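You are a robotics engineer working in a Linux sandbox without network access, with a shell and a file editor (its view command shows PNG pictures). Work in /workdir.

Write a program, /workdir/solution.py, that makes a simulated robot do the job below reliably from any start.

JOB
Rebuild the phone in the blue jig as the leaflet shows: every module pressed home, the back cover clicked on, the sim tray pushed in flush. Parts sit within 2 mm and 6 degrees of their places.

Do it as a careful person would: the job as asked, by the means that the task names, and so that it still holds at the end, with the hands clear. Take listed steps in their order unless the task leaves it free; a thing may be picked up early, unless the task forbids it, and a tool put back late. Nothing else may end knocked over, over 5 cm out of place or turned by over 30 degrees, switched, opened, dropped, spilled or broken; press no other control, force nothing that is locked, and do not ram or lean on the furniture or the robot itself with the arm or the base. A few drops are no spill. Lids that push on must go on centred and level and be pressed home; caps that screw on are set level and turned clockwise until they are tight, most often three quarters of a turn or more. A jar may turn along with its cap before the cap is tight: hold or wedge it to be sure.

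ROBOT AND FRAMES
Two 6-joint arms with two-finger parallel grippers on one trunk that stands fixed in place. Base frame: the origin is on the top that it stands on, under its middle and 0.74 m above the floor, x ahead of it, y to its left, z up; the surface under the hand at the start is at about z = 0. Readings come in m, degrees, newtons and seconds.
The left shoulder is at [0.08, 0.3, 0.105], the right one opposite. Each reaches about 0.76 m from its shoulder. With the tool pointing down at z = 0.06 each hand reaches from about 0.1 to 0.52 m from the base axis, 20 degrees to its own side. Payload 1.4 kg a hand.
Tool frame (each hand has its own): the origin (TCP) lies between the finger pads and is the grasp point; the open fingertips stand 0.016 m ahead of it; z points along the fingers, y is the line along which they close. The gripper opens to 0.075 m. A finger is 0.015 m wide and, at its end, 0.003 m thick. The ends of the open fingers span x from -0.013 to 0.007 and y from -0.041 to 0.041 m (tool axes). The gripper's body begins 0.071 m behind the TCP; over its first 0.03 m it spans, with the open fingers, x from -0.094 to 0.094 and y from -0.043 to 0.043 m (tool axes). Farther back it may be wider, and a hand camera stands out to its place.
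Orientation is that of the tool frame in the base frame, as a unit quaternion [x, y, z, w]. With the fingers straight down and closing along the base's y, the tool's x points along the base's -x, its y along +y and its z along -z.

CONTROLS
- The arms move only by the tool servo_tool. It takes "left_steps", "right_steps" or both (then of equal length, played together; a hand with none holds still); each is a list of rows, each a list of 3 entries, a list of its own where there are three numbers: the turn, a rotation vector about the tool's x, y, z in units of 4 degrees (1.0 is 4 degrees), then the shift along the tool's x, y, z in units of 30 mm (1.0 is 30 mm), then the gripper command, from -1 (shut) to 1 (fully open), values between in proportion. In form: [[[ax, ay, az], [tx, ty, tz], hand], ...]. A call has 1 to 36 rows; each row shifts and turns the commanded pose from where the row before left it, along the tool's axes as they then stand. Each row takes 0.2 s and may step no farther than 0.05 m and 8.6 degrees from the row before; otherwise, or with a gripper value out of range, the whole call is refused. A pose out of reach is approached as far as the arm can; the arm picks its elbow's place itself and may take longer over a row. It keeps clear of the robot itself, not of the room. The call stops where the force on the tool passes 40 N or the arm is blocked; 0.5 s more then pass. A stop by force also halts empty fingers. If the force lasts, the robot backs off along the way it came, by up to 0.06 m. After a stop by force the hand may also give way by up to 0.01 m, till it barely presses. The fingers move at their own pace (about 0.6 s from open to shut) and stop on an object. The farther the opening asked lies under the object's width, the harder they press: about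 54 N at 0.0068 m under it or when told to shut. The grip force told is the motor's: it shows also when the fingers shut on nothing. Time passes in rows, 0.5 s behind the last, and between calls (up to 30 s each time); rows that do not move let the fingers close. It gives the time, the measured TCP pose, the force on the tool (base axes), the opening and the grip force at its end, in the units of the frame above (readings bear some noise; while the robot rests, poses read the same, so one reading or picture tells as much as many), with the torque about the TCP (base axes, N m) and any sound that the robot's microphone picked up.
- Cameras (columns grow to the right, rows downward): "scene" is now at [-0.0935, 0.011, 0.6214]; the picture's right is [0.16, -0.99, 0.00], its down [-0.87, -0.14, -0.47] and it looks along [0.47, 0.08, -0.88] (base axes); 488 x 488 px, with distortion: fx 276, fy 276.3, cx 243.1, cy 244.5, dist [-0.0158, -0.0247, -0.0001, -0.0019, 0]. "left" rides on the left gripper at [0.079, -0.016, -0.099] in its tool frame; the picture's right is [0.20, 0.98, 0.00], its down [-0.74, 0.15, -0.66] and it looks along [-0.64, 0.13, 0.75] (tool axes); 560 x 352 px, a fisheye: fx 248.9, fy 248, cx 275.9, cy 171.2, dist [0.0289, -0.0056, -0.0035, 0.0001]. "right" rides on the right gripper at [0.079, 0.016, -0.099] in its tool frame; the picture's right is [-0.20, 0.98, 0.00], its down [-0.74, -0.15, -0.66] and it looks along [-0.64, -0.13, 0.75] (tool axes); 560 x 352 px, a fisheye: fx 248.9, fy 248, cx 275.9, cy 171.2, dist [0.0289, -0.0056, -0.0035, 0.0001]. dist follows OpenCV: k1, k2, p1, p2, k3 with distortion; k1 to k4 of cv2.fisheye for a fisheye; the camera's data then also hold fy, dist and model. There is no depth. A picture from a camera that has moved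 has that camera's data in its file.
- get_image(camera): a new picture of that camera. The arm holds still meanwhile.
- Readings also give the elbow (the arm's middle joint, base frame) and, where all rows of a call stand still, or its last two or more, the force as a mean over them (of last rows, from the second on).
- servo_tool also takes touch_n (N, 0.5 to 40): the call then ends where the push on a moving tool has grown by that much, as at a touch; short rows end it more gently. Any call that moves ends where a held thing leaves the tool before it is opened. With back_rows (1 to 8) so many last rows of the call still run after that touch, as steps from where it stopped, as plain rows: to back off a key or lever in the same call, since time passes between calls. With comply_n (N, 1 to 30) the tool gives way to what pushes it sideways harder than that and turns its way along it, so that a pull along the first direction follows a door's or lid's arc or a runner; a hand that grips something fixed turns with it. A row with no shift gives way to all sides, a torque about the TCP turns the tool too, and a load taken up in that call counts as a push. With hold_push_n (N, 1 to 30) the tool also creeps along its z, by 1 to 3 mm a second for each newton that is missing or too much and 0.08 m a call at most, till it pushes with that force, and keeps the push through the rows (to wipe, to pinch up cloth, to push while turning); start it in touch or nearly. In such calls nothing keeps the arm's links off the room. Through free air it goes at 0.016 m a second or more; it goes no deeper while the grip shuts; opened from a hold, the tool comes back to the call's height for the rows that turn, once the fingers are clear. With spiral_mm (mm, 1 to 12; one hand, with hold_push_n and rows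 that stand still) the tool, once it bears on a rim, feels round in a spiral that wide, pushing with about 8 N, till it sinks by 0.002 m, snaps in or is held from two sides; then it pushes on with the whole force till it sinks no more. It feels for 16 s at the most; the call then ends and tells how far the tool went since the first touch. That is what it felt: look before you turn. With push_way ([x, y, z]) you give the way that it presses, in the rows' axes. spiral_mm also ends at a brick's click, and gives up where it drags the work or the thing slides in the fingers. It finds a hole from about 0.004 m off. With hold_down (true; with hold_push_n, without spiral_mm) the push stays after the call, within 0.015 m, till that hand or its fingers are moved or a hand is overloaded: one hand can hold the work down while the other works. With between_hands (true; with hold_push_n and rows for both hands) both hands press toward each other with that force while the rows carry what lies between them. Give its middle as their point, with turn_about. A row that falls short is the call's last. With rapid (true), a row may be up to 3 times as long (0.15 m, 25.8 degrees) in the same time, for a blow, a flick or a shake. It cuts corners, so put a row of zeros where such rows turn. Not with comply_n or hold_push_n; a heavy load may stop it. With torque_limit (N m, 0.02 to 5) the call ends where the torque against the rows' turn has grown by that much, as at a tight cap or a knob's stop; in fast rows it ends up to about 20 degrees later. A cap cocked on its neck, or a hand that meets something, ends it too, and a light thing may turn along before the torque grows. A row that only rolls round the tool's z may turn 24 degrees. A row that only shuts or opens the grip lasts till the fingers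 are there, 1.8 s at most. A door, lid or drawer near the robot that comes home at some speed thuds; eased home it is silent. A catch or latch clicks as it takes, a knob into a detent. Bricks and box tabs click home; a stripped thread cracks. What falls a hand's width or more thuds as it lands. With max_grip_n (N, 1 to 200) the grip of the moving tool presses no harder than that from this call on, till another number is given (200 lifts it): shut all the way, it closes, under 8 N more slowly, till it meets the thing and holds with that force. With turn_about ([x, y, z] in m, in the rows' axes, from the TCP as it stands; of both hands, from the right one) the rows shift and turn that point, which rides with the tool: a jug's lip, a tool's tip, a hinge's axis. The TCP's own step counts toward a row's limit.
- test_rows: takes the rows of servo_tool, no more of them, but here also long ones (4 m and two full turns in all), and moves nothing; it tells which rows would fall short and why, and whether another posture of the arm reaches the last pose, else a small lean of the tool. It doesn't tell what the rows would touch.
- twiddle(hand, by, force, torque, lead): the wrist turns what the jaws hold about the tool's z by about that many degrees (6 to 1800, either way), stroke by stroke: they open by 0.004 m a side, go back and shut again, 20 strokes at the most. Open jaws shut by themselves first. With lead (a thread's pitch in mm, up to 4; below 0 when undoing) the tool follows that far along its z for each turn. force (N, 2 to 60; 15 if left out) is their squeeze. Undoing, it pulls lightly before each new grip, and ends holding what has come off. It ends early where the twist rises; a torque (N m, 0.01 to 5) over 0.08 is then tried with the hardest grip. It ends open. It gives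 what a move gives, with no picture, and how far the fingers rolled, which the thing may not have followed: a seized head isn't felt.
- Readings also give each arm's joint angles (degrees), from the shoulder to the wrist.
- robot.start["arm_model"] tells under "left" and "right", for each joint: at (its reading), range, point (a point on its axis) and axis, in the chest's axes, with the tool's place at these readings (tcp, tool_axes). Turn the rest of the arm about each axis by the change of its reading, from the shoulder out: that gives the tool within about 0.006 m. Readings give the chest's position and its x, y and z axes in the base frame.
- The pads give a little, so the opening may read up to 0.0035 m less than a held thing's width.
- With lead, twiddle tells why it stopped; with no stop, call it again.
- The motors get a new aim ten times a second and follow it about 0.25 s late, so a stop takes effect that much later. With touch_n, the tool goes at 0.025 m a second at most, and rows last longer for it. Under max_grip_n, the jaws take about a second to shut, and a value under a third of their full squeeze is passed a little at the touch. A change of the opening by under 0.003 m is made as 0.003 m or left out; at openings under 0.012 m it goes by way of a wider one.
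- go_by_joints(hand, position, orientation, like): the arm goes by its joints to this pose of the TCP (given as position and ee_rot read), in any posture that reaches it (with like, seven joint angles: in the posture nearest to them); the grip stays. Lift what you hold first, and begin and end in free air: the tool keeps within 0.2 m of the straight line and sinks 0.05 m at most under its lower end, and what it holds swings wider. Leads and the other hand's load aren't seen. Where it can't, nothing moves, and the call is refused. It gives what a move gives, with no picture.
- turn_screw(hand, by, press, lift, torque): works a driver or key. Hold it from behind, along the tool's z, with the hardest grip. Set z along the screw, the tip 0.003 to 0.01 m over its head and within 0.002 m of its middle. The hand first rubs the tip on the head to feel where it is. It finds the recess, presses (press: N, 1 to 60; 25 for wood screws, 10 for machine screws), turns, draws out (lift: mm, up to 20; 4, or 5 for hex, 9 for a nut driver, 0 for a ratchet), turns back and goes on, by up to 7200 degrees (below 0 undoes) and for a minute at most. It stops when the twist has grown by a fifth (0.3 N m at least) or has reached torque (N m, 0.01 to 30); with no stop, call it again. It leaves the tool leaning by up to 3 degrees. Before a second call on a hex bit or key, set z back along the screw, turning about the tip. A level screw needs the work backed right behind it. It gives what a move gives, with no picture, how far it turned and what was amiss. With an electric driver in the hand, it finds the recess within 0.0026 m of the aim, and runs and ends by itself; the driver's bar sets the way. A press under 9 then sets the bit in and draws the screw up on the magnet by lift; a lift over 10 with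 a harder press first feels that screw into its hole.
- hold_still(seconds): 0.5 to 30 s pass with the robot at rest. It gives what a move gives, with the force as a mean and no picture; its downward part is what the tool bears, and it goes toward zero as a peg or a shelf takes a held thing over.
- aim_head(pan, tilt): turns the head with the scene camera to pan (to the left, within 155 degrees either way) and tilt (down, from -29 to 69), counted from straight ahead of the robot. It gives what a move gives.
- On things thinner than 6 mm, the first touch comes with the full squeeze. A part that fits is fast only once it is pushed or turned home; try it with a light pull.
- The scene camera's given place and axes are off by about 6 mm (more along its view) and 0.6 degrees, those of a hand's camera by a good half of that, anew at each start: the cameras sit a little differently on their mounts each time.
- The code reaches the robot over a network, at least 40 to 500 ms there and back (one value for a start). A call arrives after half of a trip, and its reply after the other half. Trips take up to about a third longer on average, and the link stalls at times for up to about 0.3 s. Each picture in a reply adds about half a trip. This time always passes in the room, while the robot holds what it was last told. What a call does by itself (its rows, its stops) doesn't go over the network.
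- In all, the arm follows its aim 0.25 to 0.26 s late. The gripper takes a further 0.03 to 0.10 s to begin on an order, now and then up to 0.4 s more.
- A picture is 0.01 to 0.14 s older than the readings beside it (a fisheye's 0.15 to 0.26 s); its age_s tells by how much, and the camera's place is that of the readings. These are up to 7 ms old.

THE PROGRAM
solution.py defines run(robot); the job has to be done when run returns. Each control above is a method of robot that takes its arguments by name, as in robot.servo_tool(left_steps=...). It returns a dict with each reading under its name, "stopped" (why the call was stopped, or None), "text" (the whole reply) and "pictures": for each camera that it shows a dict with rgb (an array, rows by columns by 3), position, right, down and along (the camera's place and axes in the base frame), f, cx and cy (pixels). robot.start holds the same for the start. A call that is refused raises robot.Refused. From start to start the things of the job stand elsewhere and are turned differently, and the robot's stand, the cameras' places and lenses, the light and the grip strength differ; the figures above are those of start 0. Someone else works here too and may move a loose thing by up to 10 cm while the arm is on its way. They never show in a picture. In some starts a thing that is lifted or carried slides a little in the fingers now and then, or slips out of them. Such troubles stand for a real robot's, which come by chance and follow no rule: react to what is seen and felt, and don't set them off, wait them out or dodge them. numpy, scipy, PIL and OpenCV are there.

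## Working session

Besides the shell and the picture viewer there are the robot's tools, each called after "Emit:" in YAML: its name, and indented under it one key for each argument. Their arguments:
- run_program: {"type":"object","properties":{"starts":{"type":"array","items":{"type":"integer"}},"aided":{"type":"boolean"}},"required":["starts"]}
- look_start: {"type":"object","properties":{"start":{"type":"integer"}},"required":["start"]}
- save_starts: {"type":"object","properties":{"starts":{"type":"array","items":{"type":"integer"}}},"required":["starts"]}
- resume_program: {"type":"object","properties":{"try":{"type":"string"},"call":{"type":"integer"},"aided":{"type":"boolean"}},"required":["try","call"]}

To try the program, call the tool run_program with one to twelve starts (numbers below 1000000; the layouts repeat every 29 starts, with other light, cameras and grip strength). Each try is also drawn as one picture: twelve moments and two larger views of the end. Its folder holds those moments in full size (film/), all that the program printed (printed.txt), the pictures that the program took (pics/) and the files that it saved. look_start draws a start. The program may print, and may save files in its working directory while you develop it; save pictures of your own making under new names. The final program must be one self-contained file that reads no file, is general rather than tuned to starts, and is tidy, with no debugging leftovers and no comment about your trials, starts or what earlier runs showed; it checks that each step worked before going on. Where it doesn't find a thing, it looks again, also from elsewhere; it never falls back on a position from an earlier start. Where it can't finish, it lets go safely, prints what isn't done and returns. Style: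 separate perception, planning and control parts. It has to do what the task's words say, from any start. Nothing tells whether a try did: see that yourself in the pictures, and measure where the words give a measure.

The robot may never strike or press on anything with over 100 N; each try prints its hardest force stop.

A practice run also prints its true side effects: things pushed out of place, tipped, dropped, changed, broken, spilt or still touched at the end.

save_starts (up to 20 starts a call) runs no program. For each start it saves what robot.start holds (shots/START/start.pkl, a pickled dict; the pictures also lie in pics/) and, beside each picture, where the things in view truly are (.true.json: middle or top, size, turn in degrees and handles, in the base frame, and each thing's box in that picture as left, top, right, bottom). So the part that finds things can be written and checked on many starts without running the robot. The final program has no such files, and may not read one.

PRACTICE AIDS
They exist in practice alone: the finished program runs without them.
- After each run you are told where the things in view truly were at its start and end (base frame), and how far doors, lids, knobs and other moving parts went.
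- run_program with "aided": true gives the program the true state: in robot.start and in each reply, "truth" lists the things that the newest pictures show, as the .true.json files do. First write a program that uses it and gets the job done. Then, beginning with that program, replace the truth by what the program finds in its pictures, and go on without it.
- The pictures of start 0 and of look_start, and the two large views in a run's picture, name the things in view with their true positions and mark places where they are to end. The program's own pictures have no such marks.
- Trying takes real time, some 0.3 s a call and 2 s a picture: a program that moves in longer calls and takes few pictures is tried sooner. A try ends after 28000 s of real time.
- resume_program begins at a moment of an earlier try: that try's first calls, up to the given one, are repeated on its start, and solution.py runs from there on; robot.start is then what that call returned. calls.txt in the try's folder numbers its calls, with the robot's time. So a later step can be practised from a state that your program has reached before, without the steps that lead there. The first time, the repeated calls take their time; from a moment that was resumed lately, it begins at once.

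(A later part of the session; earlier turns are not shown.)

```bash
cd /workdir && cat src/c_vision.py src/d_search.py
```

```text
# ----------------------------------------------------------------------------
# Perception: cameras, drawing of models, and fitting them to pictures.
# ----------------------------------------------------------------------------

class Lens:
    """Projection of one camera, with a table of rays, several to a pixel."""

    FINE = 2

    def __init__(self, picture):
        self.focal = np.array([picture["f"], picture["fy"]], float)
        self.centre = np.array([picture["cx"], picture["cy"]], float)
        self.dist = np.array(picture["dist"], float)
        self.model = picture["model"]
        self.fisheye = self.model == "fisheye"
        self.height, self.width = picture["rgb"].shape[:2]
        n = self.FINE
        row, column = np.mgrid[:self.height * n, :self.width * n]
        fine = np.stack([column + (row % n + 0.5) / n, row + (n - 0.5 - column % n) / n], -1) / n - 0.5
        self.fine_rays = np.ascontiguousarray(np.moveaxis(self.rays(fine), -1, 0), np.float32)
        self.pixel_rays = self.rays(np.stack(np.mgrid[:self.height, :self.width][::-1], -1))
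        self.usable = self.pixel_rays[..., 2] > np.cos(np.radians(60))

    def reduced(self, scale):
        """The same lens with pixels that are so many times larger."""
        (f, fy), (cx, cy) = self.focal / scale, (self.centre + 0.5) / scale - 0.5
        return Lens({"f": f, "fy": fy, "cx": cx, "cy": cy, "dist": self.dist, "model": self.model,
                     "rgb": np.empty((self.height // scale, self.width // scale))})

    def _bend(self, flat):
        """Distorted image coordinates of ideal ones."""
        r2 = (flat ** 2).sum(-1, keepdims=True)
        if self.fisheye:
            return flat * (1 + r2 * np.polyval(self.dist[::-1], r2))
        k1, k2, p1, p2, k3 = self.dist
        x, y = flat[..., :1], flat[..., 1:]
        skew = np.concatenate([2 * p1 * x * y + p2 * (r2 + 2 * x * x),
                               2 * p2 * x * y + p1 * (r2 + 2 * y * y)], -1)
        return flat * (1 + r2 * np.polyval([k3, k2, k1], r2)) + skew

    def project(self, points):
        """Pixels of points given in the camera's axes."""
        if self.fisheye:
            off_axis = np.maximum(np.linalg.norm(points[..., :2], axis=-1, keepdims=True), 1e-9)
            flat = points[..., :2] / off_axis * np.minimum(np.arctan2(off_axis, points[..., 2:]), 1.6)
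        else:
            flat = np.clip(points[..., :2] / np.maximum(points[..., 2:], 1e-3), -1.1, 1.1)
        return self._bend(flat) * self.focal + self.centre

    def shows(self, points):
        """The share of some points, given in the camera's axes, that is in the usable picture."""
        pixels = self.project(points).round().astype(int)
        pixels = pixels[((pixels >= 0) & (pixels < (self.width, self.height))).all(1)]
        return self.usable[pixels[:, 1], pixels[:, 0]].sum() / len(points)

    def rays(self, pixels):
        """Unit directions of pixels, in the camera's axes."""
        bent = (np.asarray(pixels, float) - self.centre) / self.focal
        flat = bent.copy()
        for _ in range(6):
            flat += bent - self._bend(flat)
        size = np.maximum(np.linalg.norm(flat, axis=-1, keepdims=True), 1e-9)
        angle = size if self.fisheye else np.arctan(size)
        return np.concatenate([flat / size * np.sin(angle), np.cos(angle)], -1)


@dataclass
class Body:
    """A model in a camera's view. `freedom` is how far it may be off (shift and
    turn in its own axes, about `pivot`); None holds it. A `mask` only hides."""
    solids: list
    pose: np.ndarray
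    freedom: tuple = None
    pivot: tuple = (0, 0, 0)
    mask: bool = False
    covariance: np.ndarray = None
    match: float = 0.0
    evidence: float = 0.0
    pixels: int = 0


def window_of(lens, bodies, margin):
    """The part of the picture that holds these bodies, as a pair of slices."""
    pixels = np.vstack([lens.project(carry(body.pose, solid.cage))
                        for body in bodies for solid in body.solids])
    size = (lens.width, lens.height)
    low = np.clip(pixels.min(0) - margin, 0, size).astype(int)
    high = np.clip(pixels.max(0) + margin + 1, 0, size).astype(int)
    return slice(low[1], high[1]), slice(low[0], high[0])


class Drawing:
    """Bodies ray-cast into a window. Faces of a body that have one colour and
    one direction form a patch; patch 0 is the background. Up is the first body's z unless it is given."""

    def __init__(self, lens, bodies, window, up=None):
        n = lens.FINE
        rows, columns = window
        rays = lens.fine_rays[:, rows.start * n:rows.stop * n, columns.start * n:columns.stop * n]
        self.shape = rows.stop - rows.start, columns.stop - columns.start
        self.fine = n
        self.nearness = np.zeros(rays.shape[1:], np.float32)
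        self.patch = np.zeros(rays.shape[1:], np.int32)
        patches = {(-1, "table", True): 0}
        corner = np.array([columns.start, rows.start])
        for index, body in enumerate(bodies):
            eye, sky = inverse(body.pose)[:3, 3], (bodies[0].pose[:3, 2] if up is None else up) @ body.pose[:3, :3]
            cages = lens.project(carry(body.pose, np.vstack([solid.cage for solid in body.solids])))
            starts = np.cumsum([0] + [len(solid.cage) for solid in body.solids[:-1]])
            lows = np.maximum((np.minimum.reduceat(cages, starts) - corner - 1) * n, 0).astype(int)
            highs = np.maximum((np.maximum.reduceat(cages, starts) - corner + 2) * n, 0).astype(int)
            for solid, low, high in zip(body.solids, lows, highs):
                area = slice(low[1], high[1]), slice(low[0], high[0])
                gap = solid.offsets - solid.normals @ eye
                front = gap < 0
                if self.patch[area].size == 0 or not front.any():
                    continue
                slopes = solid.normals @ body.pose[:3, :3].T / np.where(abs(gap) < 1e-6, 1e-6, gap)[:, None]
                local = rays[(slice(None),) + area]
                entries = np.tensordot(slopes[front].astype(np.float32), local, 1)
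                exits = np.tensordot(slopes[~front].astype(np.float32), local, 1)
                enter, leave, present = entries.min(0), exits.max(0), self.nearness[area]
                if solid.floor is None:
                    hit = enter > np.maximum(leave, present)
                    normals, face, depth = solid.normals[front], entries[:, hit].argmin(0), enter
                else:
                    hit = (enter > present) & (leave < present)
                    normals, face, depth = -solid.normals[~front], exits[:, hit].argmax(0), leave
                keys = [(index, solid.floor if solid.floor and normal[2] > 0.99 else solid.colour, normal @ sky > 0.42,
                         *np.round(normal * 1.2).astype(int).tolist()) for normal in normals]
                present[hit] = depth[hit]
                self.patch[area][hit] = np.array([patches.setdefault(key, len(patches)) for key in keys])[face]
        self.keys = list(patches)
        self.owner = np.array([key[0] for key in patches])
        self.colours = np.array([np.multiply(COLOURS[key[1]], 1.0 if key[2] else 0.6) for key in patches])

    def coarse(self, fine_map):
        return cv2.resize(fine_map.astype(np.float32), self.shape[::-1], interpolation=cv2.INTER_AREA)

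    def paint(self, colours=None):
        return self.coarse((self.colours if colours is None else colours).astype(np.float32)[self.patch])

    def share(self, indices):
        """How much of each pixel shows one of these bodies."""
        return self.coarse(np.isin(self.owner, indices)[self.patch])

    def cover(self):
        """Sparse matrix: how much of each pixel shows each patch."""
        height, width = self.shape
        n = self.fine
        patches = self.patch.reshape(height, n, width, n).transpose(0, 2, 1, 3).ravel()
        matrix = sparse.csr_matrix((np.full(patches.size, 1 / n ** 2), patches,
                                    np.arange(0, patches.size + 1, n * n)), (height * width, len(self.owner)))
        matrix.sum_duplicates()
        return matrix

    def foremost(self, reach):
        """Nearness and body of the nearest surface within reach of each pixel."""
        nearness = self.nearness[::self.fine, ::self.fine]
        owner = self.owner[self.patch[::self.fine, ::self.fine]]
        code = np.floor(nearness * 1e7) * 32 + owner + 1
        code = cv2.dilate(code, np.ones((2 * reach + 1,) * 2, np.uint8))
        return code // 32 / 1e7, (code % 32).astype(int) - 1


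def soften(image, sigma):
    return cv2.GaussianBlur(image, (0, 0), sigma, borderType=cv2.BORDER_REPLICATE)


def grow(mask, reach):
    return cv2.dilate(mask.astype(np.uint8), np.ones((2 * reach + 1,) * 2, np.uint8)) > 0


def image_flow(lens, body, points):
    """Pixels that points of a body move per mm of its shift and degree of its turn."""
    pivot = body.pose @ pose(body.pivot)
    axes, lever = pivot[:3, :3].T, points - pivot[:3, 3]
    motions = [np.broadcast_to(axis, points.shape) for axis in axes]
    motions += [np.radians(np.cross(axis, lever)) for axis in axes]
    here = lens.project(points)
    return np.stack([(lens.project(points + 0.01 * motion) - here) / 0.01 for motion in motions], -1)


def visible_area(lens, drawing, bodies, window, reach):
    hidden = drawing.share([i for i, body in enumerate(bodies) if body.mask]) > 0
    return lens.usable[window] & ~grow(hidden, reach)


def texture(image, scale, reach=3.0):
    """Local contrasts of brightness and hue, at a reduced size."""
    logarithm = np.log(image + 20)
    grey = logarithm.mean(-1, keepdims=True)
    mixed = (0.6 * grey + 1.6 * (logarithm - grey)).astype(np.float32)
    if scale > 1:
        height, width = mixed.shape[0] // scale, mixed.shape[1] // scale
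        mixed = cv2.resize(mixed[:height * scale, :width * scale], (width, height), interpolation=cv2.INTER_AREA)
    return soften(mixed, 0.6) - soften(mixed, reach)


def align_body(lens, image, bodies, body, reach, scale):
    """Rough alignment from up to `reach` pixels off: small tiles of the drawing are
    matched all around their places, and the pose that suits most of them is taken."""
    half, radius = 5, int(np.ceil(reach / scale))
    window = window_of(lens, [body], (half + 2) * scale)
    window = tuple(slice(part.start // scale * scale, part.stop // scale * scale) for part in window)
    if min(part.stop - part.start for part in window) < (2 * half + 2) * scale:
        return 0.0
    drawing = Drawing(lens, [other for other in bodies if not other.mask], window)
    index = [other is body for other in bodies if not other.mask].index(True)
    drawn = texture(drawing.paint(), scale)
    border = radius + half
    seen = cv2.copyMakeBorder(texture(image, scale), *[border] * 4, cv2.BORDER_CONSTANT)
    nearness, owner = (layer[scale // 2::scale, scale // 2::scale] for layer in drawing.foremost(2 * scale))
    clear = visible_area(lens, Drawing(lens, bodies, window), bodies, window, 3 * scale)
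    strength = np.linalg.norm(np.stack(np.gradient(drawn, axis=(0, 1)), -1), axis=(2, 3))
    strength *= (owner == index) & clear[scale // 2::scale, scale // 2::scale]
    spots = np.argwhere(strength[half:-half, half:-half] > 0.04) + half
    if len(spots) < 12:
        return 0.0
    spots = spots[np.random.default_rng(0).permutation(len(spots))[:160]]
    origin = np.array([window[0].start, window[1].start]) // scale
    scores = []
    for row, column in spots:
        tile = drawn[row - half:row + half + 1, column - half:column + half + 1]
        top, left = origin + (row, column)
        area = seen[top:top + 2 * border + 1, left:left + 2 * border + 1]
        power = cv2.boxFilter((area ** 2).sum(-1), -1, tile.shape[:2], normalize=False)[half:-half, half:-half]
        own = (tile ** 2).sum()
        scores.append(cv2.matchTemplate(area, tile, cv2.TM_CCORR) / np.sqrt(own * (power + 0.15 * own)))
    scores = np.array(scores).reshape(len(spots), -1)
    liking = np.exp(9 * (scores - 0.5)) + 0.3
    shifts = np.stack(np.mgrid[-radius:radius + 1, -radius:radius + 1][::-1], -1).reshape(-1, 2).astype(float)
    pixels = (spots + origin)[:, ::-1] * scale + (scale - 1) / 2
    flow = image_flow(lens, body, lens.rays(pixels) / nearness[tuple(spots.T)][:, None]) / scale
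    stiffness = np.diag(1 / np.square(body.freedom))
    gain = np.linalg.solve(np.einsum("pia,pib->ab", flow, flow) / len(spots) + 0.02 * stiffness, flow.mean(0).T)
    votes = soften(np.log(liking).mean(0).reshape(2 * radius + 1, -1), 1.2).ravel()
    step = gain @ shifts[np.argmax(votes - 0.01 * np.einsum("si,ai,ab,bj,sj->s", shifts, gain, stiffness, gain, shifts))]
    for width in (4, 3, 3, 2, 2, 2, 1.4, 1.4, 1.4, 1, 1, 1, 1):
        apart = shifts - (flow @ step)[:, None]
        belief = liking * np.exp(-(apart ** 2).sum(-1) / (2 * width ** 2))
        belief /= belief.sum(1, keepdims=True) + 1e-9
        mean = np.einsum("ps,psi->pi", belief, apart)
        scatter = (apart * belief[..., None]).transpose(0, 2, 1) @ apart - mean[:, :, None] * mean[:, None]
        values, vectors = np.linalg.eigh(np.eye(2) - scatter / width ** 2)
        firmness = vectors * values.clip(0.25, 1)[:, None] @ vectors.transpose(0, 2, 1)
        trust = 0.2 / width ** 2
        information = trust * np.einsum("pia,pij,pjb->ab", flow, firmness, flow) + stiffness
        step = step + np.linalg.solve(information, trust * np.einsum("pia,pi->a", flow, mean) - stiffness @ step)
    body.pose = body.pose @ pose(body.pivot) @ pose(step[:3], step[3:]) @ inverse(pose(body.pivot))
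    return float((belief * scores).sum(1).mean())


class Comparison:
    """A drawing set against the picture. The patches' colours, a slowly changing
    light and the sharpness are fitted first, so that only the geometry is left to differ."""

    BLUR = 0.7
    LIGHT_REACH = 5.0
    COLOUR_TRUST = 0.6

    def __init__(self, lens, image, bodies, window):
        self.drawing = drawing = Drawing(lens, bodies, window)
        self.seen = image[window]
        prior = soften(drawing.paint(), self.BLUR)
        seams = (cv2.morphologyEx(drawing.patch.astype(np.float32), cv2.MORPH_GRADIENT, np.ones((3, 3), np.uint8)) > 0)
        self.valid = visible_area(lens, drawing, bodies, window, 3) & grow(drawing.coarse(seams) > 0, 2)
        model = self._fit_colours(prior)
        self.slope = np.stack(np.gradient(model, axis=(1, 0)), -1)
        crispness = model - soften(model, 0.9)
        amount = ((self.seen - model) * crispness)[self.valid].sum() / ((crispness[self.valid] ** 2).sum() + 1)
        self.model = model + np.clip(amount, -1.0, 1.0) * crispness
        self.error = self.seen - self.model
        contrast = cv2.dilate(np.linalg.norm(self.slope, axis=(2, 3)), np.ones((3, 3), np.uint8))
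        self.weight = self.valid / (50 + (0.2 * contrast) ** 2 + soften((self.error ** 2).sum(-1), 0.8))

    def _fit_colours(self, prior):
        drawing, used = self.drawing, self.valid.ravel()
        gain = (self.seen[self.valid].sum(0) + 1) / (prior[self.valid].sum(0) + 1)
        expected = drawing.colours * gain
        taps = cv2.getGaussianKernel(5, self.BLUR).ravel()
        height, width = drawing.shape
        down, across = (sparse.diags(taps, np.arange(-2, 3), (size, size)) for size in drawing.shape)
        cover = (sparse.kron(down, sparse.eye(width), "csr")[used] @
                 (sparse.kron(sparse.eye(height), across, "csr") @ drawing.cover()))
        cover = sparse.diags(1 / np.asarray(cover.sum(1)).ravel()) @ cover
        normal = (cover.T @ cover).toarray() + self.COLOUR_TRUST * np.eye(len(expected))
        weight = self.valid[..., None].astype(np.float32)
        brightness = soften(self.seen * weight, self.LIGHT_REACH) + 0.5
        self.light = np.ones_like(prior)
        for _ in range(3):
            target = (self.seen / self.light)[self.valid]
            self.colours = np.linalg.solve(normal, cover.T @ target + self.COLOUR_TRUST * expected).clip(1)
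            model = soften(drawing.paint(self.colours), self.BLUR)
            self.light = brightness / (soften(model * weight, self.LIGHT_REACH) + 0.5)
        return model * self.light


def fit_bodies(lens, image, bodies, rounds=4, focus=None):
    """Fine alignment: move the free bodies until their drawing agrees with the picture."""
    free = [(i, body, body.pose.copy()) for i, body in enumerate(bodies) if body.freedom is not None]
    for _ in range(rounds):
        window = window_of(lens, focus or [body for _, body, _ in free], 5)
        if min(part.stop - part.start for part in window) < 8:
            return
        state = Comparison(lens, image, bodies, window)
        nearness, owner = state.drawing.foremost(3)
        seen_slope = np.stack(np.gradient(state.seen, axis=(1, 0)), -1)
        largest = 0.0
        for index, body, start in free:
            mine = (owner == index) & state.valid
            flow = image_flow(lens, body, lens.pixel_rays[window][mine] / nearness[mine, None])
            change = -(state.slope[mine] @ flow)
            weighted = change * state.weight[mine, None, None] / 4
            information = np.einsum("pca,pcb->ab", weighted, change)
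            pull = np.einsum("pca,pc->a", weighted, state.error[mine])
            stiffness = 1 / np.square(body.freedom)
            pivot = body.pose @ pose(body.pivot)
            offset = twist_of(inverse(start @ pose(body.pivot)) @ pivot)
            covariance = np.linalg.inv(information + np.diag(stiffness))
            step = covariance @ (1.3 * pull - stiffness * offset)
            body.pose = pivot @ pose(step[:3], step[3:]) @ inverse(pose(body.pivot))
            body.covariance = covariance
            body.pixels = int(mine.sum())
            body.match = float((seen_slope[mine] * state.slope[mine]).sum() /
                               (np.linalg.norm(seen_slope[mine]) * np.linalg.norm(state.slope[mine]) + 1e-9))
            largest = max(largest, np.sqrt(np.square(flow @ step).sum() / max(body.pixels, 1)))
        if largest < 0.04:
            return


def weigh_evidence(lens, image, bodies, body):
    """How much better the picture agrees with the models' own colours with this body than without."""
    window = window_of(lens, [body], 8)
    if min(part.stop - part.start for part in window) < 8:
        return 0.0
    drawings = [Drawing(lens, group, window) for group in (bodies, [other for other in bodies if other is not body])]
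    area = grow(drawings[0].share([[other is body for other in bodies].index(True)]) > 0.5, 2)
    area &= visible_area(lens, drawings[0], bodies, window, 1)
    if area.sum() < 40:
        return 0.0
    seen, *drawn = (texture(picture, 1, 4.0)[area].ravel()
                    for picture in [image[window]] + [soften(drawing.paint(), 0.7) for drawing in drawings])
    present, absent = (seen @ one / (np.linalg.norm(seen) * np.linalg.norm(one) + 1e-9) for one in drawn)
    return float(present - max(absent, 0))


def weigh_markings(lens, image, bodies):
    """Whether the markings inside the last body's outline show in the picture: above zero
    if they do, below if they do not, and zero if the model has none on this side."""
    window = window_of(lens, bodies[-1:], 3)
    drawing = Drawing(lens, bodies, window)
    inside = np.float32(~grow(drawing.share([len(bodies) - 1]) < 0.9, 2) & visible_area(lens, drawing, bodies, window, 2))[..., None]
    seen, drawn = ((layer - soften(layer * inside, 2.5) / (soften(inside, 2.5)[..., None] + 1e-6)) * inside
                   for layer in (np.log(soften(picture, 0.6) + 20) for picture in (image[window], drawing.paint())))
    strength = (drawn ** 2).sum()
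    agreement = (seen * drawn).sum() / (np.sqrt((seen ** 2).sum() * strength) + 1e-9)
    return (agreement - 0.3) * strength / (strength + 0.1)


def measure(lens, image, bodies, subject):
    """Fit one body among others to a picture. Returns whether it is there."""
    if max(subject.freedom[:2]) > 2:
        align_body(lens, image, bodies, subject, 7, 1)
    fit_bodies(lens, image, bodies, 6)
    subject.evidence = weigh_evidence(lens, image, bodies, subject)
    return subject.match > 0.45 and subject.evidence > 0.1


def camera_pose(picture):
    """Where a picture says that its camera was."""
    result = np.eye(4)
    result[:3, :3] = Rotation.from_matrix(np.c_[picture["right"], picture["down"], picture["along"]]).as_matrix()
    result[:3, 3] = np.multiply(picture["position"], 1000)
    return result


def top_view(lens, image, camera, area, height, cell):
    """The picture laid onto a level plane: rows run along y, columns along x."""
    x, y = np.meshgrid(np.arange(area[0], area[1], cell), np.arange(area[2], area[3], cell))
    points = carry(inverse(camera), np.stack([x, y, np.full(x.shape, height)], -1))
    pixels = lens.project(points).astype(np.float32)
    inside = cv2.remap(lens.usable.astype(np.uint8), pixels, None, cv2.INTER_NEAREST) * (points[..., 2] > 0)
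    return cv2.remap(image, pixels, None, cv2.INTER_LINEAR, borderMode=cv2.BORDER_REPLICATE), inside > 0, pixels


def top_drawing(solids, cell):
    """A model seen from straight above, in the layout of `top_view`, and where it has features."""
    radius = max(np.linalg.norm(solid.points[:, :2], axis=1).max() for solid in solids)
    half, distance = int(radius / cell) + 6, 5000.0
    lens = Lens({"f": distance / cell, "fy": distance / cell, "cx": half, "cy": half, "dist": np.zeros(5),
                 "model": "plain", "rgb": np.empty((2 * half + 1, 2 * half + 1))})
    drawing = Drawing(lens, [Body(solids, pose((0, 0, distance), (180, 0, 0)))], (slice(0, 2 * half + 1),) * 2)
    return drawing.paint()[::-1], grow(drawing.share([0])[::-1] > 0, 3)


def propose_places(lens, image, camera, solids, area, height, cell, count):
    """Likeliest places (x, y, yaw) of a model lying level in an area, best first."""
    drawn, outline = top_drawing(solids, cell)
    half = len(drawn) // 2
    wider = np.add(area, np.multiply([-1, 1, -1, 1], half * cell))
    seen, inside, _ = top_view(lens, image, camera, wider, height, cell)
    seen, drawn = texture(seen, 1, 6.0) * inside[..., None], texture(drawn, 1, 6.0) * outline[..., None]
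    energy, own = (seen ** 2).sum(-1), (drawn ** 2).sum()
    yaws = np.linspace(-180, 180, 4 * max(6, half // 2), endpoint=False)
    scores = []
    for yaw in yaws:
        turn = cv2.getRotationMatrix2D((half, half), -yaw, 1)
        tile, shape = (cv2.warpAffine(layer, turn, outline.shape) for layer in (drawn, outline.astype(np.float32)))
        power = cv2.matchTemplate(energy, shape, cv2.TM_CCORR).clip(0)
        scores.append(cv2.matchTemplate(seen, tile, cv2.TM_CCORR) / np.sqrt(own * (power + 0.2 * own)))
    scores, places, near = np.array(scores), [], max(2, half // 4)
    for _ in range(count):
        turn, row, column = np.unravel_index(scores.argmax(), scores.shape)
        places.append((area[0] + column * cell, area[2] + row * cell, yaws[turn], scores.max()))
        scores[abs(wrap(yaws - yaws[turn])) < 50, max(row - near, 0):row + near, max(column - near, 0):column + near] = -1
    return places


def tones(colours):
    """Brightness and two hues, on a logarithmic scale."""
    return np.log(np.float32(colours) + 15) @ np.float32([[1 / 3, 1, 0.5], [1 / 3, -1, 0.5], [1 / 3, 0, -1]])


class Backdrop:
    """A picture set against a drawing of all that is known to be there. It tells
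    for each pixel how much likelier it is to show a face of some other colour."""

    OWN_SPREAD = np.float32([0.14, 0.035, 0.04])
    OTHER_SPREAD = np.float32([0.2, 0.055, 0.07])
    SHADES = {True: (0.7, 1.0, 1.35), False: (0.3, 0.45, 0.7)}
    GLARES = (0, 25, 60, 130)
    CHANCE = 4.0

    def __init__(self, lens, image, bodies):
        whole = slice(0, lens.height), slice(0, lens.width)
        drawing = Drawing(lens, bodies, whole)
        self.lens, self.seen, self.known = lens, tones(image), {}
        self.visible = visible_area(lens, drawing, bodies, whole, 2)
        self.nearness = drawing.nearness[::lens.FINE, ::lens.FINE]
        patch = np.where(self.visible, drawing.patch[::lens.FINE, ::lens.FINE], -1)
        gain = np.median(image[patch == 0], 0) / COLOURS["table"]
        usual = colours = drawing.colours * gain
        light = np.ones(patch.shape + (1,), np.float32)
        for _ in range(2):
            found = np.array([np.median(np.vstack([(image / light)[patch == index], *[colour] * 9]), 0)
                              for index, colour in enumerate(usual)])
            level = (found.sum(1, keepdims=True) / usual.sum(1, keepdims=True)).clip(0.5, 1.6)
            colours = found.clip(0.82 * level * usual, 1.22 * level * usual)
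            drawn = soften(drawing.paint(colours), 0.9)
            apart = self.seen - tones(drawn * light)
            weight = self.visible * np.exp(-((apart / (0.5, 0.06, 0.06)) ** 2).sum(-1) / 2).astype(np.float32)
            light = light * np.exp(soften(weight * apart[..., 0], 20) / (soften(weight, 20) + 0.01))[..., None]
        self.light, expected = light * gain, tones(drawn * light)
        self.strange = np.float32((image + 20) * ((gain * COLOURS["table"] + 20) / (drawn + 20)) ** 0.7 - 20)
        likeness = []
        for shift in product((-2, 0, 2), repeat=2):
            apart = self.seen - np.roll(expected, shift, (0, 1))
            apart[..., 0] /= np.where(apart[..., 0] < 0, 2, 1)
            likeness.append(self._density(apart, self.OWN_SPREAD))
        self.likeness = np.log(np.max(likeness, 0) + self.CHANCE)

    @staticmethod
    def _density(apart, spread):
        return np.exp(-np.square(apart / spread).sum(-1) / 2) / spread.prod() / 15.7

    def odds(self, colour, upward):
        if (colour, upward) not in self.known:
            looks = [np.multiply(COLOURS[colour], shade) + glare for shade in self.SHADES[upward] for glare in self.GLARES]
            density = np.mean([self._density(self.seen - tones((look * self.light).clip(0, 255)), self.OTHER_SPREAD) for look in looks], 0)
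            self.known[colour, upward] = np.float32(self.visible * (np.log(density + self.CHANCE / 4) - self.likeness + 0.7))
        return self.known[colour, upward]

    def salience(self, solids):
        return np.max([self.odds(solid.colour, upward) for solid in solids for upward in (True, False)], 0)

    def spots(self, camera, part, area, count):
        """Pixels around which there is a blot of a part's colours and about its size, best first."""
        radius = np.sqrt(part.size[0] * part.size[1]) / 2
        seen, inside, pixels = top_view(self.lens, self.salience(part.solids).clip(0), camera, area, 15, radius / 4)
        blots = soften(seen * inside, 2.5) - 0.8 * soften(seen * inside, 7)
        peaks = np.argwhere((blots == cv2.dilate(blots, np.ones((7, 7), np.uint8))) & (blots > 0.03))
        return [pixels[tuple(peak)] for peak in sorted(peaks, key=lambda peak: -blots[tuple(peak)])[:count]]

    def guesses(self, camera, part, spot):
        """For each way of lying, the pose near a pixel that suits the picture best, with a score."""
        column, row = spot.round().astype(int).clip(3)
        ray = camera[:3, :3] @ self.lens.rays(spot)
        distance = 1 / max(self.nearness[row - 3:row + 4, column - 3:column + 4].max(), -ray[2] / camera[2, 3])
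        extent = part.size.max() * self.lens.focal[0] / distance
        scale = max(1, int(extent / 22))
        lens, reach, maps = self.lens.reduced(scale), int(0.4 * extent / scale) + 2, {}
        found = []
        for lie in part.lies:
            period = part.symmetry if abs(lie[2, 2]) > 0.5 else 360
            middle = camera[:3, 3] + ray * (distance + (lie @ part.centre)[2, 3] / ray[2])
            options = []
            for yaw in np.arange(0, period, 15):
                place = flat_pose(*middle, yaw) @ at_height(lie @ part.centre, 0) @ inverse(part.centre)
                bodies = [Body(part.solids, inverse(camera) @ place)]
                window = window_of(lens, bodies, 1)
                if min(side.stop - side.start for side in window) < 3:
                    continue
                drawing, scores = Drawing(lens, bodies, window, inverse(camera)[:3, 2]), 0
                for face in {key[1:3] for key in drawing.keys[1:]}:
                    if face not in maps:
                        odds = self.odds(*face)[:lens.height * scale, :lens.width * scale]
                        maps[face] = np.pad(cv2.resize(odds, (lens.width, lens.height), interpolation=cv2.INTER_AREA), reach)
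                    share = drawing.coarse(np.array([key[1:3] == face for key in drawing.keys])[drawing.patch])
                    area = maps[face][window[0].start:window[0].stop + 2 * reach, window[1].start:window[1].stop + 2 * reach]
                    scores = scores + cv2.matchTemplate(area, share, cv2.TM_CCORR)
                _, score, _, shift = cv2.minMaxLoc(np.float32(scores))
                other = camera[:3, :3] @ self.lens.rays(spot + (np.array(shift) - reach) * scale)
                options.append((score * (scale * distance / self.lens.focal[0]) ** 2,
                                pose((middle[2] - camera[2, 3]) * (other / other[2] - ray / ray[2])) @ place))
            found += sorted(options, key=lambda option: -option[0])[:1]
        return found

    def spill(self, bodies):
        """How much of the last body's main colour there is around it: little for a thing, much for a patch of a larger one."""
        window = window_of(self.lens, bodies[-1:], 8)
        inside = Drawing(self.lens, bodies, window).share([len(bodies) - 1]) > 0.2
        around = grow(inside, 5) & ~grow(inside, 2)
        return self.salience(bodies[-1].solids[:1])[window][around].clip(0).sum() / (around.sum() + 1)
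```

```bash
cd /workdir && cat src/e_estimate.py src/f_scene.py
```

```text
# ----------------------------------------------------------------------------
# Perception: where the arms and the fixtures truly are.
# ----------------------------------------------------------------------------

class Chain:
    """The joints of one arm, as the robot describes them. Works on stacks of angles."""

    ELBOW_UP = (0, 20, 95, 65, 90, 0)

    def __init__(self, model, chest):
        self.used = np.linalg.norm(model["axis"], axis=1) > 0.5
        self.at, self.limits = (np.array(model[key], float)[self.used] for key in ("at", "range"))
        self.points = (np.array(model["point"])[self.used] + chest) * 1000
        self.axes = np.array(model["axis"])[self.used]
        self.axes /= np.linalg.norm(self.axes, axis=1, keepdims=True)
        self.screws = np.zeros((6, 4, 4))
        self.screws[:, :3, :3] = np.cross(np.eye(3), self.axes[:, None])
        self.screws[:, :3, 3] = np.cross(self.points, self.axes)
        self.tool = np.eye(4)
        self.tool[:3, :3] = Rotation.from_matrix(np.transpose(model["tool_axes"])).as_matrix()
        self.tool[:3, 3] = np.add(model["tcp"], chest) * 1000
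        self.roll_centre = pose(carry(inverse(self.tool), self.points[5]) * (1, 1, 0))

    def links(self, angles):
        frames = [np.broadcast_to(np.eye(4), np.shape(angles)[:-1] + (4, 4))]
        for screw, turn in zip(self.screws, np.moveaxis(np.radians(angles - self.at), -1, 0)[..., None, None]):
            frames.append(frames[-1] @ (np.eye(4) + np.sin(turn) * screw + (1 - np.cos(turn)) * (screw @ screw)))
        return frames

    def forward(self, angles):
        return self.links(angles)[-1] @ self.tool

    def solve(self, goals, seed=None):
        """Angles that put the tool at the goals, limits aside; nan where there are none."""
        shape, goals = np.shape(goals)[:-2], np.reshape(goals, (-1, 4, 4))
        angles = np.zeros((len(goals), 6)) + (self.ELBOW_UP if seed is None else seed)
        if seed is None:
            reach = goals[:, :3, 3] - self.points[0]
            angles[:, 0] = self.axes[0, 2] * np.degrees(np.arctan2(reach[:, 1], reach[:, 0]))
            left = turn_of(np.linalg.inv(self.forward(angles)) @ goals)
            angles[:, 5] = left @ self.tool[:3, :3].T @ self.axes[5]
        for _ in range(20):
            frames = self.links(angles)
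            tool = frames[-1] @ self.tool
            error = np.c_[goals[:, :3, 3] - tool[:, :3, 3], turn_of(goals @ np.linalg.inv(tool))]
            if abs(error).max() < 1e-4:
                break
            columns = []
            for frame, point, axis in zip(frames, self.points, self.axes):
                axis, lever = frame[:, :3, :3] @ axis, tool[:, :3, 3] - (frame @ [*point, 1])[:, :3]
                columns.append(np.c_[np.radians(np.cross(axis, lever)), axis])
            slope = np.stack(columns, 1)
            step = np.linalg.solve(slope @ slope.transpose(0, 2, 1) + 1e-4 * np.eye(6), slope @ error[..., None])[..., 0]
            angles += step / np.maximum(abs(step).max(1, keepdims=True) / 25, 1)
        angles[abs(error).max(1) > 0.05] = np.nan
        return wrap(angles).reshape(shape + (6,))

    def room(self, angles):
        """Degrees to the nearest joint limit."""
        return np.nan_to_num(np.minimum(angles - self.limits[:, 0], self.limits[:, 1] - angles).min(-1), nan=-180)


class Estimate:
    """Kalman filter over the arms' errors and the fixtures' places. An arm has joint
    offsets, a shifted foot, a shifted tip, and play that changes with each move."""

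    ARM_DOUBT = np.r_[[1.5] * 3, [2.5] * 3, 3, 3, 3, 0.8, 0.8, 0.3, 1.5, 1.5, 1.5, 0.4, 0.4, 0.4]
    PLAY = np.array([0.5, 0.5, 0.3, 0.18, 0.18, 0.18])
    MOST_SURPRISE = 8.0

    def __init__(self, chains):
        self.chains = chains
        things = [*FIXTURES, *(part.name for part in LEAFLET_ORDER)]
        sizes = {**dict.fromkeys(chains, 24), **dict.fromkeys(things, 4)}
        ends = np.cumsum(list(sizes.values()))
        self.slots = {name: np.arange(end - size, end) for (name, size), end in zip(sizes.items(), ends)}
        self.state = np.zeros(ends[-1])
        self.covariance = np.diag(np.r_[np.tile(np.r_[self.ARM_DOUBT, self.PLAY], len(chains)), np.ones(4 * len(things))] ** 2)

    def put(self, fixture, place, doubt=10.0):
        """Start anew with a fixture at a place that is known to some mm."""
        slot = self.slots[fixture]
        self.state[slot] = place[0, 3], place[1, 3], 0, yaw_of(place)
        self.covariance[slot] = self.covariance[:, slot] = 0
        self.covariance[slot, slot] = np.square([doubt, doubt, 0.3, 2.5])

    def place(self, fixture, state=None):
        return flat_pose(*(self.state if state is None else state)[self.slots[fixture]])

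    def _errors(self, side, state=None):
        offsets, foot, tip, play = (self.state if state is None else state)[self.slots[side]].reshape(4, 6)
        base = pose(self.chains[side].points[0])
        return offsets, base @ pose(foot[:3], foot[3:]) @ inverse(base), TIP_IN_TOOL @ pose(*(tip + play).reshape(2, 3))

    def tip(self, side, angles, state=None):
        """True pose of the fingertips at these joint readings."""
        offsets, foot, tip = self._errors(side, state)
        return foot @ self.chains[side].forward(angles + offsets) @ tip

    def angles(self, side, tips):
        """Joint readings at which the fingertips truly are at these poses."""
        offsets, foot, tip = self._errors(side)
        return self.chains[side].solve(inverse(foot) @ np.asarray(tips) @ inverse(tip)) - offsets

    def stir(self, side, distance):
        """A move of this length renews the play, the more the longer it is."""
        play, kept = self.slots[side][-6:], np.exp(-(distance / 40) ** 2)
        self.state[play] *= kept
        self.covariance[play] *= kept
        self.covariance[:, play] *= kept
        self.covariance[play, play] += max(1 - kept ** 2, 0.5) * self.PLAY ** 2

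    def _linearise(self, side, angles, fixture, seen):
        def misfit(state):
            return twist_of(inverse(self.tip(side, angles, state)) @ self.place(fixture, state) @ seen)
        error, slope = misfit(self.state), np.zeros((6, len(self.state)))
        for index in np.r_[self.slots[side], self.slots[fixture]]:
            slope[:, index] = (misfit(self.state + 0.01 * (np.arange(len(self.state)) == index)) - error) / 0.01
        return error, slope

    def doubt(self, side, angles, fixture):
        """Standard deviations of the tip's shift and turn relative to a fixture."""
        _, slope = self._linearise(side, angles, fixture, inverse(self.place(fixture)) @ self.tip(side, angles))
        return np.sqrt(np.diag(slope @ self.covariance @ slope.T))

    def observe(self, side, angles, fixture, seen, noise):
        """Take in the tip's pose in a fixture's frame, with its covariance in the tip's axes.
        A pose far from the expected one means that the fixture has moved."""
        error, slope = self._linearise(side, angles, fixture, seen)
        surprise = np.sqrt(error @ np.linalg.solve(slope @ self.covariance @ slope.T + noise, error))
        self.surprise = surprise  # dev
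        if surprise > self.MOST_SURPRISE:
            self.put(fixture, self.place(fixture))
        before = self.state.copy()
        for _ in range(2):
            error, slope = self._linearise(side, angles, fixture, seen)
            error += slope @ (before - self.state)
            gain = self.covariance @ slope.T @ np.linalg.inv(slope @ self.covariance @ slope.T + noise)
            self.state = before - gain @ error
        self.covariance -= gain @ slope @ self.covariance
        self.covariance = (self.covariance + self.covariance.T) / 2


# ----------------------------------------------------------------------------
# Perception: what lies where.
# ----------------------------------------------------------------------------

WORK_AREA = (40, 640, -450, 500)
CELL = 4
SEARCH_RADIUS = 130.0
STEEPNESS = 2.15

# How far a part may be off in a look: shift and turn in its own axes.
LYING = (1.5, 1.5, 0.02, 0.05, 0.05, 4)
LANDED = (1.5, 1.5, 0.5, 3, 3, 5)
ASTRAY = (3, 3, 1, 2, 2, 8)
TUMBLED = (3, 3, 1, 10, 10, 10)
SLIDING = (3, 0.3, 0.1, 0.3, 1, 1)
HELD = (2.5, 0.1, 0.5, 0.2, 3, 0.3)  # in the tip's axes


@dataclass
class Whereabouts:
    """A part's pose on its `holder`: a fixture, a hand, or, where it lies loose, itself.
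    It is `astray` where it has come to lie by chance."""
    holder: str
    pose: np.ndarray
    astray: bool = False


@dataclass
class Sighting:
    """What a look showed: whether it found the fixture, and the part's pose on its holder if it found that."""
    fixture: bool
    part: np.ndarray = None


def square(centre, radius):
    return np.repeat(centre[:2], 2) + (-radius, radius, -radius, radius)


def cell_values(chart, places):
    """What a chart of the work area's cells holds at some places."""
    cells = ((places[..., :2] - WORK_AREA[::2]) / CELL).round().astype(int).clip(0, np.subtract(chart.shape[::-1], 1))
    return chart[cells[..., 1], cells[..., 0]]


def best_first(entries):
    return sorted(entries, key=lambda entry: -entry[0])


def fingers_of(hand):
    """What a hand hides in the pictures of its own camera."""
    return Body(finger_solids(hand.opening, 0.3) + PALM, hand.mount, mask=True)


def least_turned(part, place, like):
    """Of the poses in which a part looks the same, the one most like another."""
    turn = yaw_of(inverse(place) @ like)
    return place @ flat_pose(0, 0, 0, turn - wrap(turn, part.symmetry))


def alike(part, place, other, shift, turn):
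    """Whether two poses of a part differ by less than a shift and a turn."""
    apart = twist_of(inverse(other) @ least_turned(part, place, other))
    return np.linalg.norm(apart[:3]) < shift and np.linalg.norm(apart[3:]) < turn


def lie_of(part, place):
    """The way of lying that is nearest to a pose."""
    return min(part.lies, key=lambda lie: tilt_of(place @ inverse(lie)))


def come_to_rest(part, place, eye, relief):
    """One camera cannot tell near from far: slide a pose along the line of sight
    until the part bears on what is under it. Where it can lie level there, it does."""
    lie, middle = lie_of(part, place), (place @ part.centre)[:3, 3]
    level = flat_pose(*middle, yaw_of(place @ inverse(lie))) @ at_height(lie @ part.centre, 0) @ inverse(part.centre)
    ray = (middle - eye) / (eye[2] - middle[2])
    for frame in (level, place):
        sink = 0.0
        for sinks in (np.arange(-20, 20.0), np.linspace(0, 1, 6)):
            points = carry(frame, part.skin) + (sink + sinks[:, None, None]) * ray
            gaps = points[..., 2] - relief(points.reshape(-1, 3)).reshape(len(sinks), -1)
            free = gaps.min(1) > 0
            touches = np.flatnonzero(free[:-1] & ~free[1:])
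            if len(touches) == 0:
                return place
            touch = touches[abs(sinks[touches]).argmin()]
            sink += sinks[touch]
        bearing = carry(lie, part.skin[gaps[touch] < 0.5])[:, :2]
        steady = 0.25 * carry(lie, part.skin)[:, :2].max(0).clip(0, 8)
        if frame is place or len(bearing) and (bearing.min(0) < -steady).all() and (bearing.max(0) > steady).all():
            return pose(sink * ray) @ frame


class Scene:
    GOOD_MATCH = 0.53

    def __init__(self, robot, estimate):
        self.robot, self.estimate = robot, estimate
        self.lens = Lens(robot.start["pictures"]["scene"])
        self.parts = {part: Whereabouts(part.rest, flat_pose(*part.post[:2], POST_TOP)) if part.rest else
                      Whereabouts(part.name, np.eye(4)) for part in LEAFLET_ORDER}
        self.head_turn = 0
        self.from_afar = {}
        self.charts = []

    def solids_of(self, fixture, without=None):
        return FIXTURES.get(fixture, []) + [solid for part, where in self.parts.items()
                                            if where.holder == fixture and part is not without
                                            for solid in moved(part.solids, where.pose)]

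    def place_of(self, part):
        return self.estimate.place(self.parts[part].holder) @ self.parts[part].pose

    def standing(self, part):
        """Names of the fixtures and of the parts that lie by themselves, one part aside."""
        return [*FIXTURES, *(other.name for other, where in self.parts.items() if where.holder == other.name != part.name)]

    def surroundings(self, part):
        """Solids and place of everything that is known to be on the table, a part aside."""
        return [(self.solids_of(name, part), self.estimate.place(name)) for name in self.standing(part)]

    def relief(self, part):
        """A function that tells how high a part's surroundings are under some points."""
        groups = self.surroundings(part)
        return lambda points: np.max([surface(solids, carry(inverse(place), points)[:, :2]) for solids, place in groups], 0)

    def note(self, part, place, holders=FIXTURES):
        """Record that a part lies astray at a place, on one of these fixtures or by itself."""
        for holder in holders:
            if (abs((inverse(self.estimate.place(holder)) @ place)[:2, 3]) < FIXTURES[holder][0].cage[-1, :2] + 10).all():
                break
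        else:
            holder = part.name
            self.estimate.put(holder, place, 3.0)
            self.from_afar.pop(holder, None)
        self.parts[part] = Whereabouts(holder, inverse(self.estimate.place(holder)) @ place, True)

    def follow(self, part, seen, eye):
        """Take in a measured pose of a part on its holder. A part on its post is held to be
        exactly in place unless it is clearly not."""
        where = self.parts[part]
        if where.astray and where.holder in FIXTURES:
            holder = self.estimate.place(where.holder)
            seen = inverse(holder) @ come_to_rest(part, holder @ seen, eye, self.relief(part))
        if where.astray or not alike(part, seen, where.pose, 1.2, 7):
            where.pose = least_turned(part, seen, where.pose)

    def follow_slide(self, part, seen, eye):
        """Take in a held part's measured pose if it has clearly slid. Only the shift across the line of sight shows."""
        where = self.parts[part]
        ray = (where.pose[:3, 3] - eye) * (1, 0, 1)
        log("drift", (seen - where.pose)[:3, 3], turn_of(seen @ inverse(where.pose)))
        seen = pose(ray * (ray @ (where.pose - seen)[:3, 3]) / (ray @ ray)) @ seen
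        if not alike(part, seen, where.pose, 1.6, 8):
            log("ADOPT", (seen - where.pose)[:3, 3])
            where.pose = seen

    def overview(self, turn=0):
        """A picture from the scene camera, with the head turned so far from where it began."""
        if turn != self.head_turn:
            pan, tilt = self.robot.start["head pan, tilt"]
            self.robot.aim_head(pan=pan + turn, tilt=tilt)
            self.head_turn = turn
        return self.robot.get_image(camera="scene")["pictures"]["scene"]

    def bare_table(self, picture):
        """Which cells of the work area show nothing but the table in a picture of the scene camera."""
        seen, inside, _ = top_view(self.lens, picture["rgb"].astype(np.float32), camera_pose(picture), WORK_AREA, 0, CELL)
        hue = np.log(soften(seen, 0.8) + 20)
        hue -= hue.mean(-1, keepdims=True)
        return inside & (np.linalg.norm(hue - np.median(hue[inside], 0), axis=-1) < 0.13)

    def find_from_afar(self, picture, solids, before=None):
        """Where a large thing stands in a picture of the scene camera, if it shows: near where it
        stood `before`, or anywhere. Unlike its likeness on the leaflet, it has bare table around it."""
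        area = WORK_AREA if before is None else square(before[:3, 3], SEARCH_RADIUS)
        image, camera, bare = picture["rgb"].astype(np.float32), camera_pose(picture), self.bare_table(picture)
        height = np.median([solid.points[:, 2].mean() for solid in solids])
        around = np.pad(rounded(*np.ptp(solids[0].points, axis=0)[:2] + 36, 30, 8), ((0, 0), (0, 1)))
        found = []
        for x, y, yaw, score in propose_places(self.lens, image, camera, solids, area, min(height, 16), 3, 3):
            if score > 0.3 and cell_values(bare, carry(flat_pose(x, y, 0, yaw), around)).mean() > 0.25:
                body = Body(solids, inverse(camera) @ flat_pose(x, y, 0, yaw), (8, 8, 0.5, 0.1, 0.1, 5))
                align_body(self.lens, image, [body], body, 5, 1)
                fit_bodies(self.lens, image, [body], 5)
                log("afar", round(score, 2), round(body.match, 2), (camera @ body.pose)[:2, 3].round())
                unturned = before is not None and abs(wrap(yaw - yaw_of(before))) < 60
                if body.match > (0.45 if unturned else 0.7):
                    found.append((score + body.match + 0.1 * unturned, camera @ body.pose))
        return max(found, key=lambda entry: entry[0])[1] if found else None

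    def survey(self, picture, names):
        """Look for large things in a picture of the scene camera, and start anew with those
        that have moved since the last time. Returns the ones that do not show."""
        missing = []
        for name in names:
            before = self.from_afar.get(name)
            place = self.find_from_afar(picture, self.solids_of(name), before)
            if place is None:
                missing.append(name)
                continue
            if before is None or (abs(twist_of(inverse(before) @ place)) > (4, 4, 9, 9, 9, 2)).any():
                self.estimate.put(name, place)
            self.from_afar[name] = place
        return missing

    def covered(self, holders, margin):
        """Which cells of the work area lie within a margin of these fixtures or loose parts."""
        cells = np.stack(np.meshgrid(np.arange(*WORK_AREA[:2], CELL), np.arange(*WORK_AREA[2:], CELL)), -1)
        places = [(self.estimate.place(name), self.solids_of(name)[0].cage[-1, :2]) for name in holders]
        return np.any([(abs((cells - place[:2, 3]) @ place[:2, :2]) < half + margin).all(-1) for place, half in places], 0)

    def chart(self, picture):
        """Note how far each cell is from the unknown things on the table; inside them it counts below zero."""
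        known = self.bare_table(picture) | self.covered(filter(self.solids_of, self.from_afar), 15)
        outside, inside = (cv2.distanceTransform(mask.astype(np.uint8), cv2.DIST_L2, 5) for mask in (known, ~known))
        self.charts.append((outside - inside) * CELL)

    def skyline(self, places):
        """How high the unknown things that stood beyond the arms' feet at first may be, if they are as steep as the leaflet."""
        return STEEPNESS * (12 - cell_values(self.charts[0], places)) * (places[..., 0] > 300)

    def ceiling(self, part, places):
        """How high anything but a part may be near some places."""
        unknown = np.where(cell_values(self.charts[-1], places) > 6, 0, np.maximum(self.skyline(places), 40))
        tops = [cell_values(self.covered([name], 10), places) * max(solid.cage[-1, 2] for solid in self.solids_of(name))
                for name in self.standing(part)]
        return np.max([unknown, *tops], 0)

    def clearance(self, part, places):
        """How far table places are from everything but a part."""
        free = (self.charts[-1] > 0) & ~self.covered(self.standing(part), 0)
        return cell_values(cv2.distanceTransform(np.pad(np.uint8(free), 1), cv2.DIST_L2, 5)[1:-1, 1:-1] * CELL, places)

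    def calibrate(self, hand, image):
        """Find the open fingers in a picture of their own camera."""
        fingers = Body(finger_solids(hand.opening), hand.mount, (5, 5, 5, 0.3, 0.3, 0.3), (0, 0, -10))
        palm = Body(PALM, hand.mount, mask=True)
        for reach, scale in ((24, 2), (6, 1)):
            align_body(hand.lens, image, [fingers, palm], fingers, reach, scale)
            palm.pose = fingers.pose
        fit_bodies(hand.lens, image, [fingers, palm], 8)
        if fingers.match > 0.75:
            hand.mount = fingers.pose
        return fingers.match > 0.75

    def _orient(self, hand, image, fixture, part, expected=True):
        """Fit a fixture to a hand's picture, and learn from that where the hand is. A part on it
        or in the hand is drawn where it is `expected`. Returns the fixture, the fingers and that part."""
        place, where = self.estimate.place(fixture), self.parts.get(part)
        apart = part is not None and fixture != part.name
        doubt = self.estimate.doubt(hand.side, hand.angles, fixture)
        shift, turn = max(2.0, 2 * doubt[:3].max()), max(1.0, 2 * doubt[3:].max())
        anchor = Body(self.solids_of(fixture, part if apart else None), inverse(hand.camera) @ place,
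                      (shift,) * 3 + (turn,) * 3, (inverse(place) @ hand.tip)[:3, 3])
        bodies = [anchor, fingers_of(hand)]
        if apart and expected and where.holder == hand.side:
            bodies.append(Body(part.solids, hand.mount @ where.pose))
        for reach, scale in ((60, 3), (16, 2), (6, 1))[0 if shift > 9 else 1 if shift > 3 else 2:]:
            align_body(hand.lens, image, bodies, anchor, reach, scale)
        if apart and expected and where.holder == fixture:
            bodies.append(Body(part.solids, anchor.pose @ where.pose))
        fit_bodies(hand.lens, image, bodies, 5)
        if anchor.match > self.GOOD_MATCH:
            seen = inverse(anchor.pose) @ hand.mount
            axes = np.kron(np.eye(2), seen[:3, :3])
            noise = 9 * axes.T @ anchor.covariance @ axes + 0.04 ** 2 * np.eye(6)
            self.estimate.observe(hand.side, hand.angles, fixture, seen, noise)
        anchor.freedom = None
        self.last = image, bodies  # dev
        return bodies

    def look(self, hand, fixture, part=None, freedom=None):
        """Take a picture with a hand's camera, learn from it where the hand is relative to
        a fixture, and measure a part that is on that fixture or in the hand."""
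        image = hand.picture()
        bodies = self._orient(hand, image, fixture, part)
        sighting = Sighting(bodies[0].match > self.GOOD_MATCH)
        if len(bodies) > 2:
            where, subject = self.parts[part], bodies[2]
            holder = hand.mount if where.holder == hand.side else bodies[0].pose
            subject.pose, subject.freedom = holder @ where.pose, freedom
            if measure(hand.lens, image, bodies, subject):
                sighting.part = inverse(holder) @ subject.pose
        elif sighting.fixture and part is not None:
            sighting.part = self.parts[part].pose
        return sighting

    def sticks_out(self, hand, part):
        """Whether a picture from above shows the tray sticking out of its slot, by a millimetre or more."""
        image = hand.picture()
        bodies = self._orient(hand, image, "jig", part, False)
        places = [flat_pose(*part.seat) @ pose((-out, 0, 0)) for out in np.arange(1.5, 24)]
        trays = [Body(part.solids, bodies[0].pose @ place) for place in places]
        evidence = [weigh_evidence(hand.lens, image, bodies + [tray], tray) for tray in trays]
        log("protrusion", np.round(evidence, 2))
        out = max(evidence) > 0.28
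        self.parts[part] = Whereabouts("jig", places[np.argmax(evidence)] if out else flat_pose(*part.seat))
        return out

    def known_bodies(self, hand, image, part):
        """Everything but a part, with the things that are well in view fitted to a hand's picture."""
        fitted = {}
        for name in self.standing(part):
            outline = carry(self.estimate.place(name), self.solids_of(name, part)[0].cage)
            if hand.lens.shows(carry(inverse(hand.camera), outline)) > 0.25:
                anchor = self._orient(hand, image, name, part, False)[0]
                if anchor.match > self.GOOD_MATCH:
                    fitted[name] = anchor
        return [fitted.get(name) or Body(self.solids_of(name, part), inverse(hand.camera) @ self.estimate.place(name))
                for name in self.standing(part)] + [fingers_of(hand)]


class View:
    """A picture of a hand's camera in which a lost part is looked for."""

    def __init__(self, scene, hand, part):
        self.part, self.lens, self.image = part, hand.lens, hand.picture()
        self.known = scene.known_bodies(hand, self.image, part)
        self.camera, self.relief = hand.camera, scene.relief(part)
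        self.backdrop = Backdrop(self.lens, self.image, self.known)

    def _guesses(self, area):
        """Poses that the part may have in an area, by its colours and by its outline."""
        part, camera, backdrop = self.part, self.camera, self.backdrop
        by_colour = [guess for spot in backdrop.spots(camera, part, area, 4) for guess in backdrop.guesses(camera, part, spot)]
        yield from (place for _, place in best_first(by_colour)[:8])
        cell = np.clip(part.size.max() / 30, 0.8, 2.5)
        for lie, ground in product(part.lies[:2], (3, DECK)):
            solids = moved(part.solids, lie)
            for x, y, yaw, _ in propose_places(self.lens, backdrop.strange, camera, solids, area, ground + part.size[2], cell, 3):
                place = come_to_rest(part, flat_pose(x, y, ground, yaw) @ lie, camera[:3, 3], self.relief)
                if abs((place @ inverse(lie))[2, 3] - ground) < 16:
                    yield place

    def rate(self, guess):
        """A score for the part's being near a pose, and the pose that fits best."""
        subject = Body(self.part.solids, inverse(self.camera) @ guess, TUMBLED)
        bodies = self.known + [subject]
        if measure(self.lens, self.image, bodies, subject):
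            place = come_to_rest(self.part, self.camera @ subject.pose, self.camera[:3, 3], self.relief)
            if 0 < (place @ self.part.centre)[2, 3] < TRAVEL_HEIGHT:
                marks, spill = weigh_markings(self.lens, self.image, bodies), min(self.backdrop.spill(bodies), 1)
                self.notes = subject.match, subject.evidence, marks, spill, subject.pixels  # dev
                return subject.match + subject.evidence + 0.6 * marks - 0.5 * spill, place
        self.notes = None  # dev
        return 0.0, guess

    def candidates(self, centre, radius):
        """Scores and poses of the different things that look like the part around a place, best first."""
        found = []
        for score, place in best_first(map(self.rate, self._guesses(square(centre, radius)))):
            if score > 0.55 and not any(alike(self.part, place, other, 3, 20) for _, other in found):
                found.append((score, place))
        return found


def verdicts(views, guesses):
    """Mean scores of some poses of a part over several views, each with the best view's own fit, best first."""
    ratings = [[view.rate(guess) for view in views] for guess in guesses]
    return best_first((np.mean([score for score, _ in row]), best_first(row)[0][1]) for row in ratings)
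```

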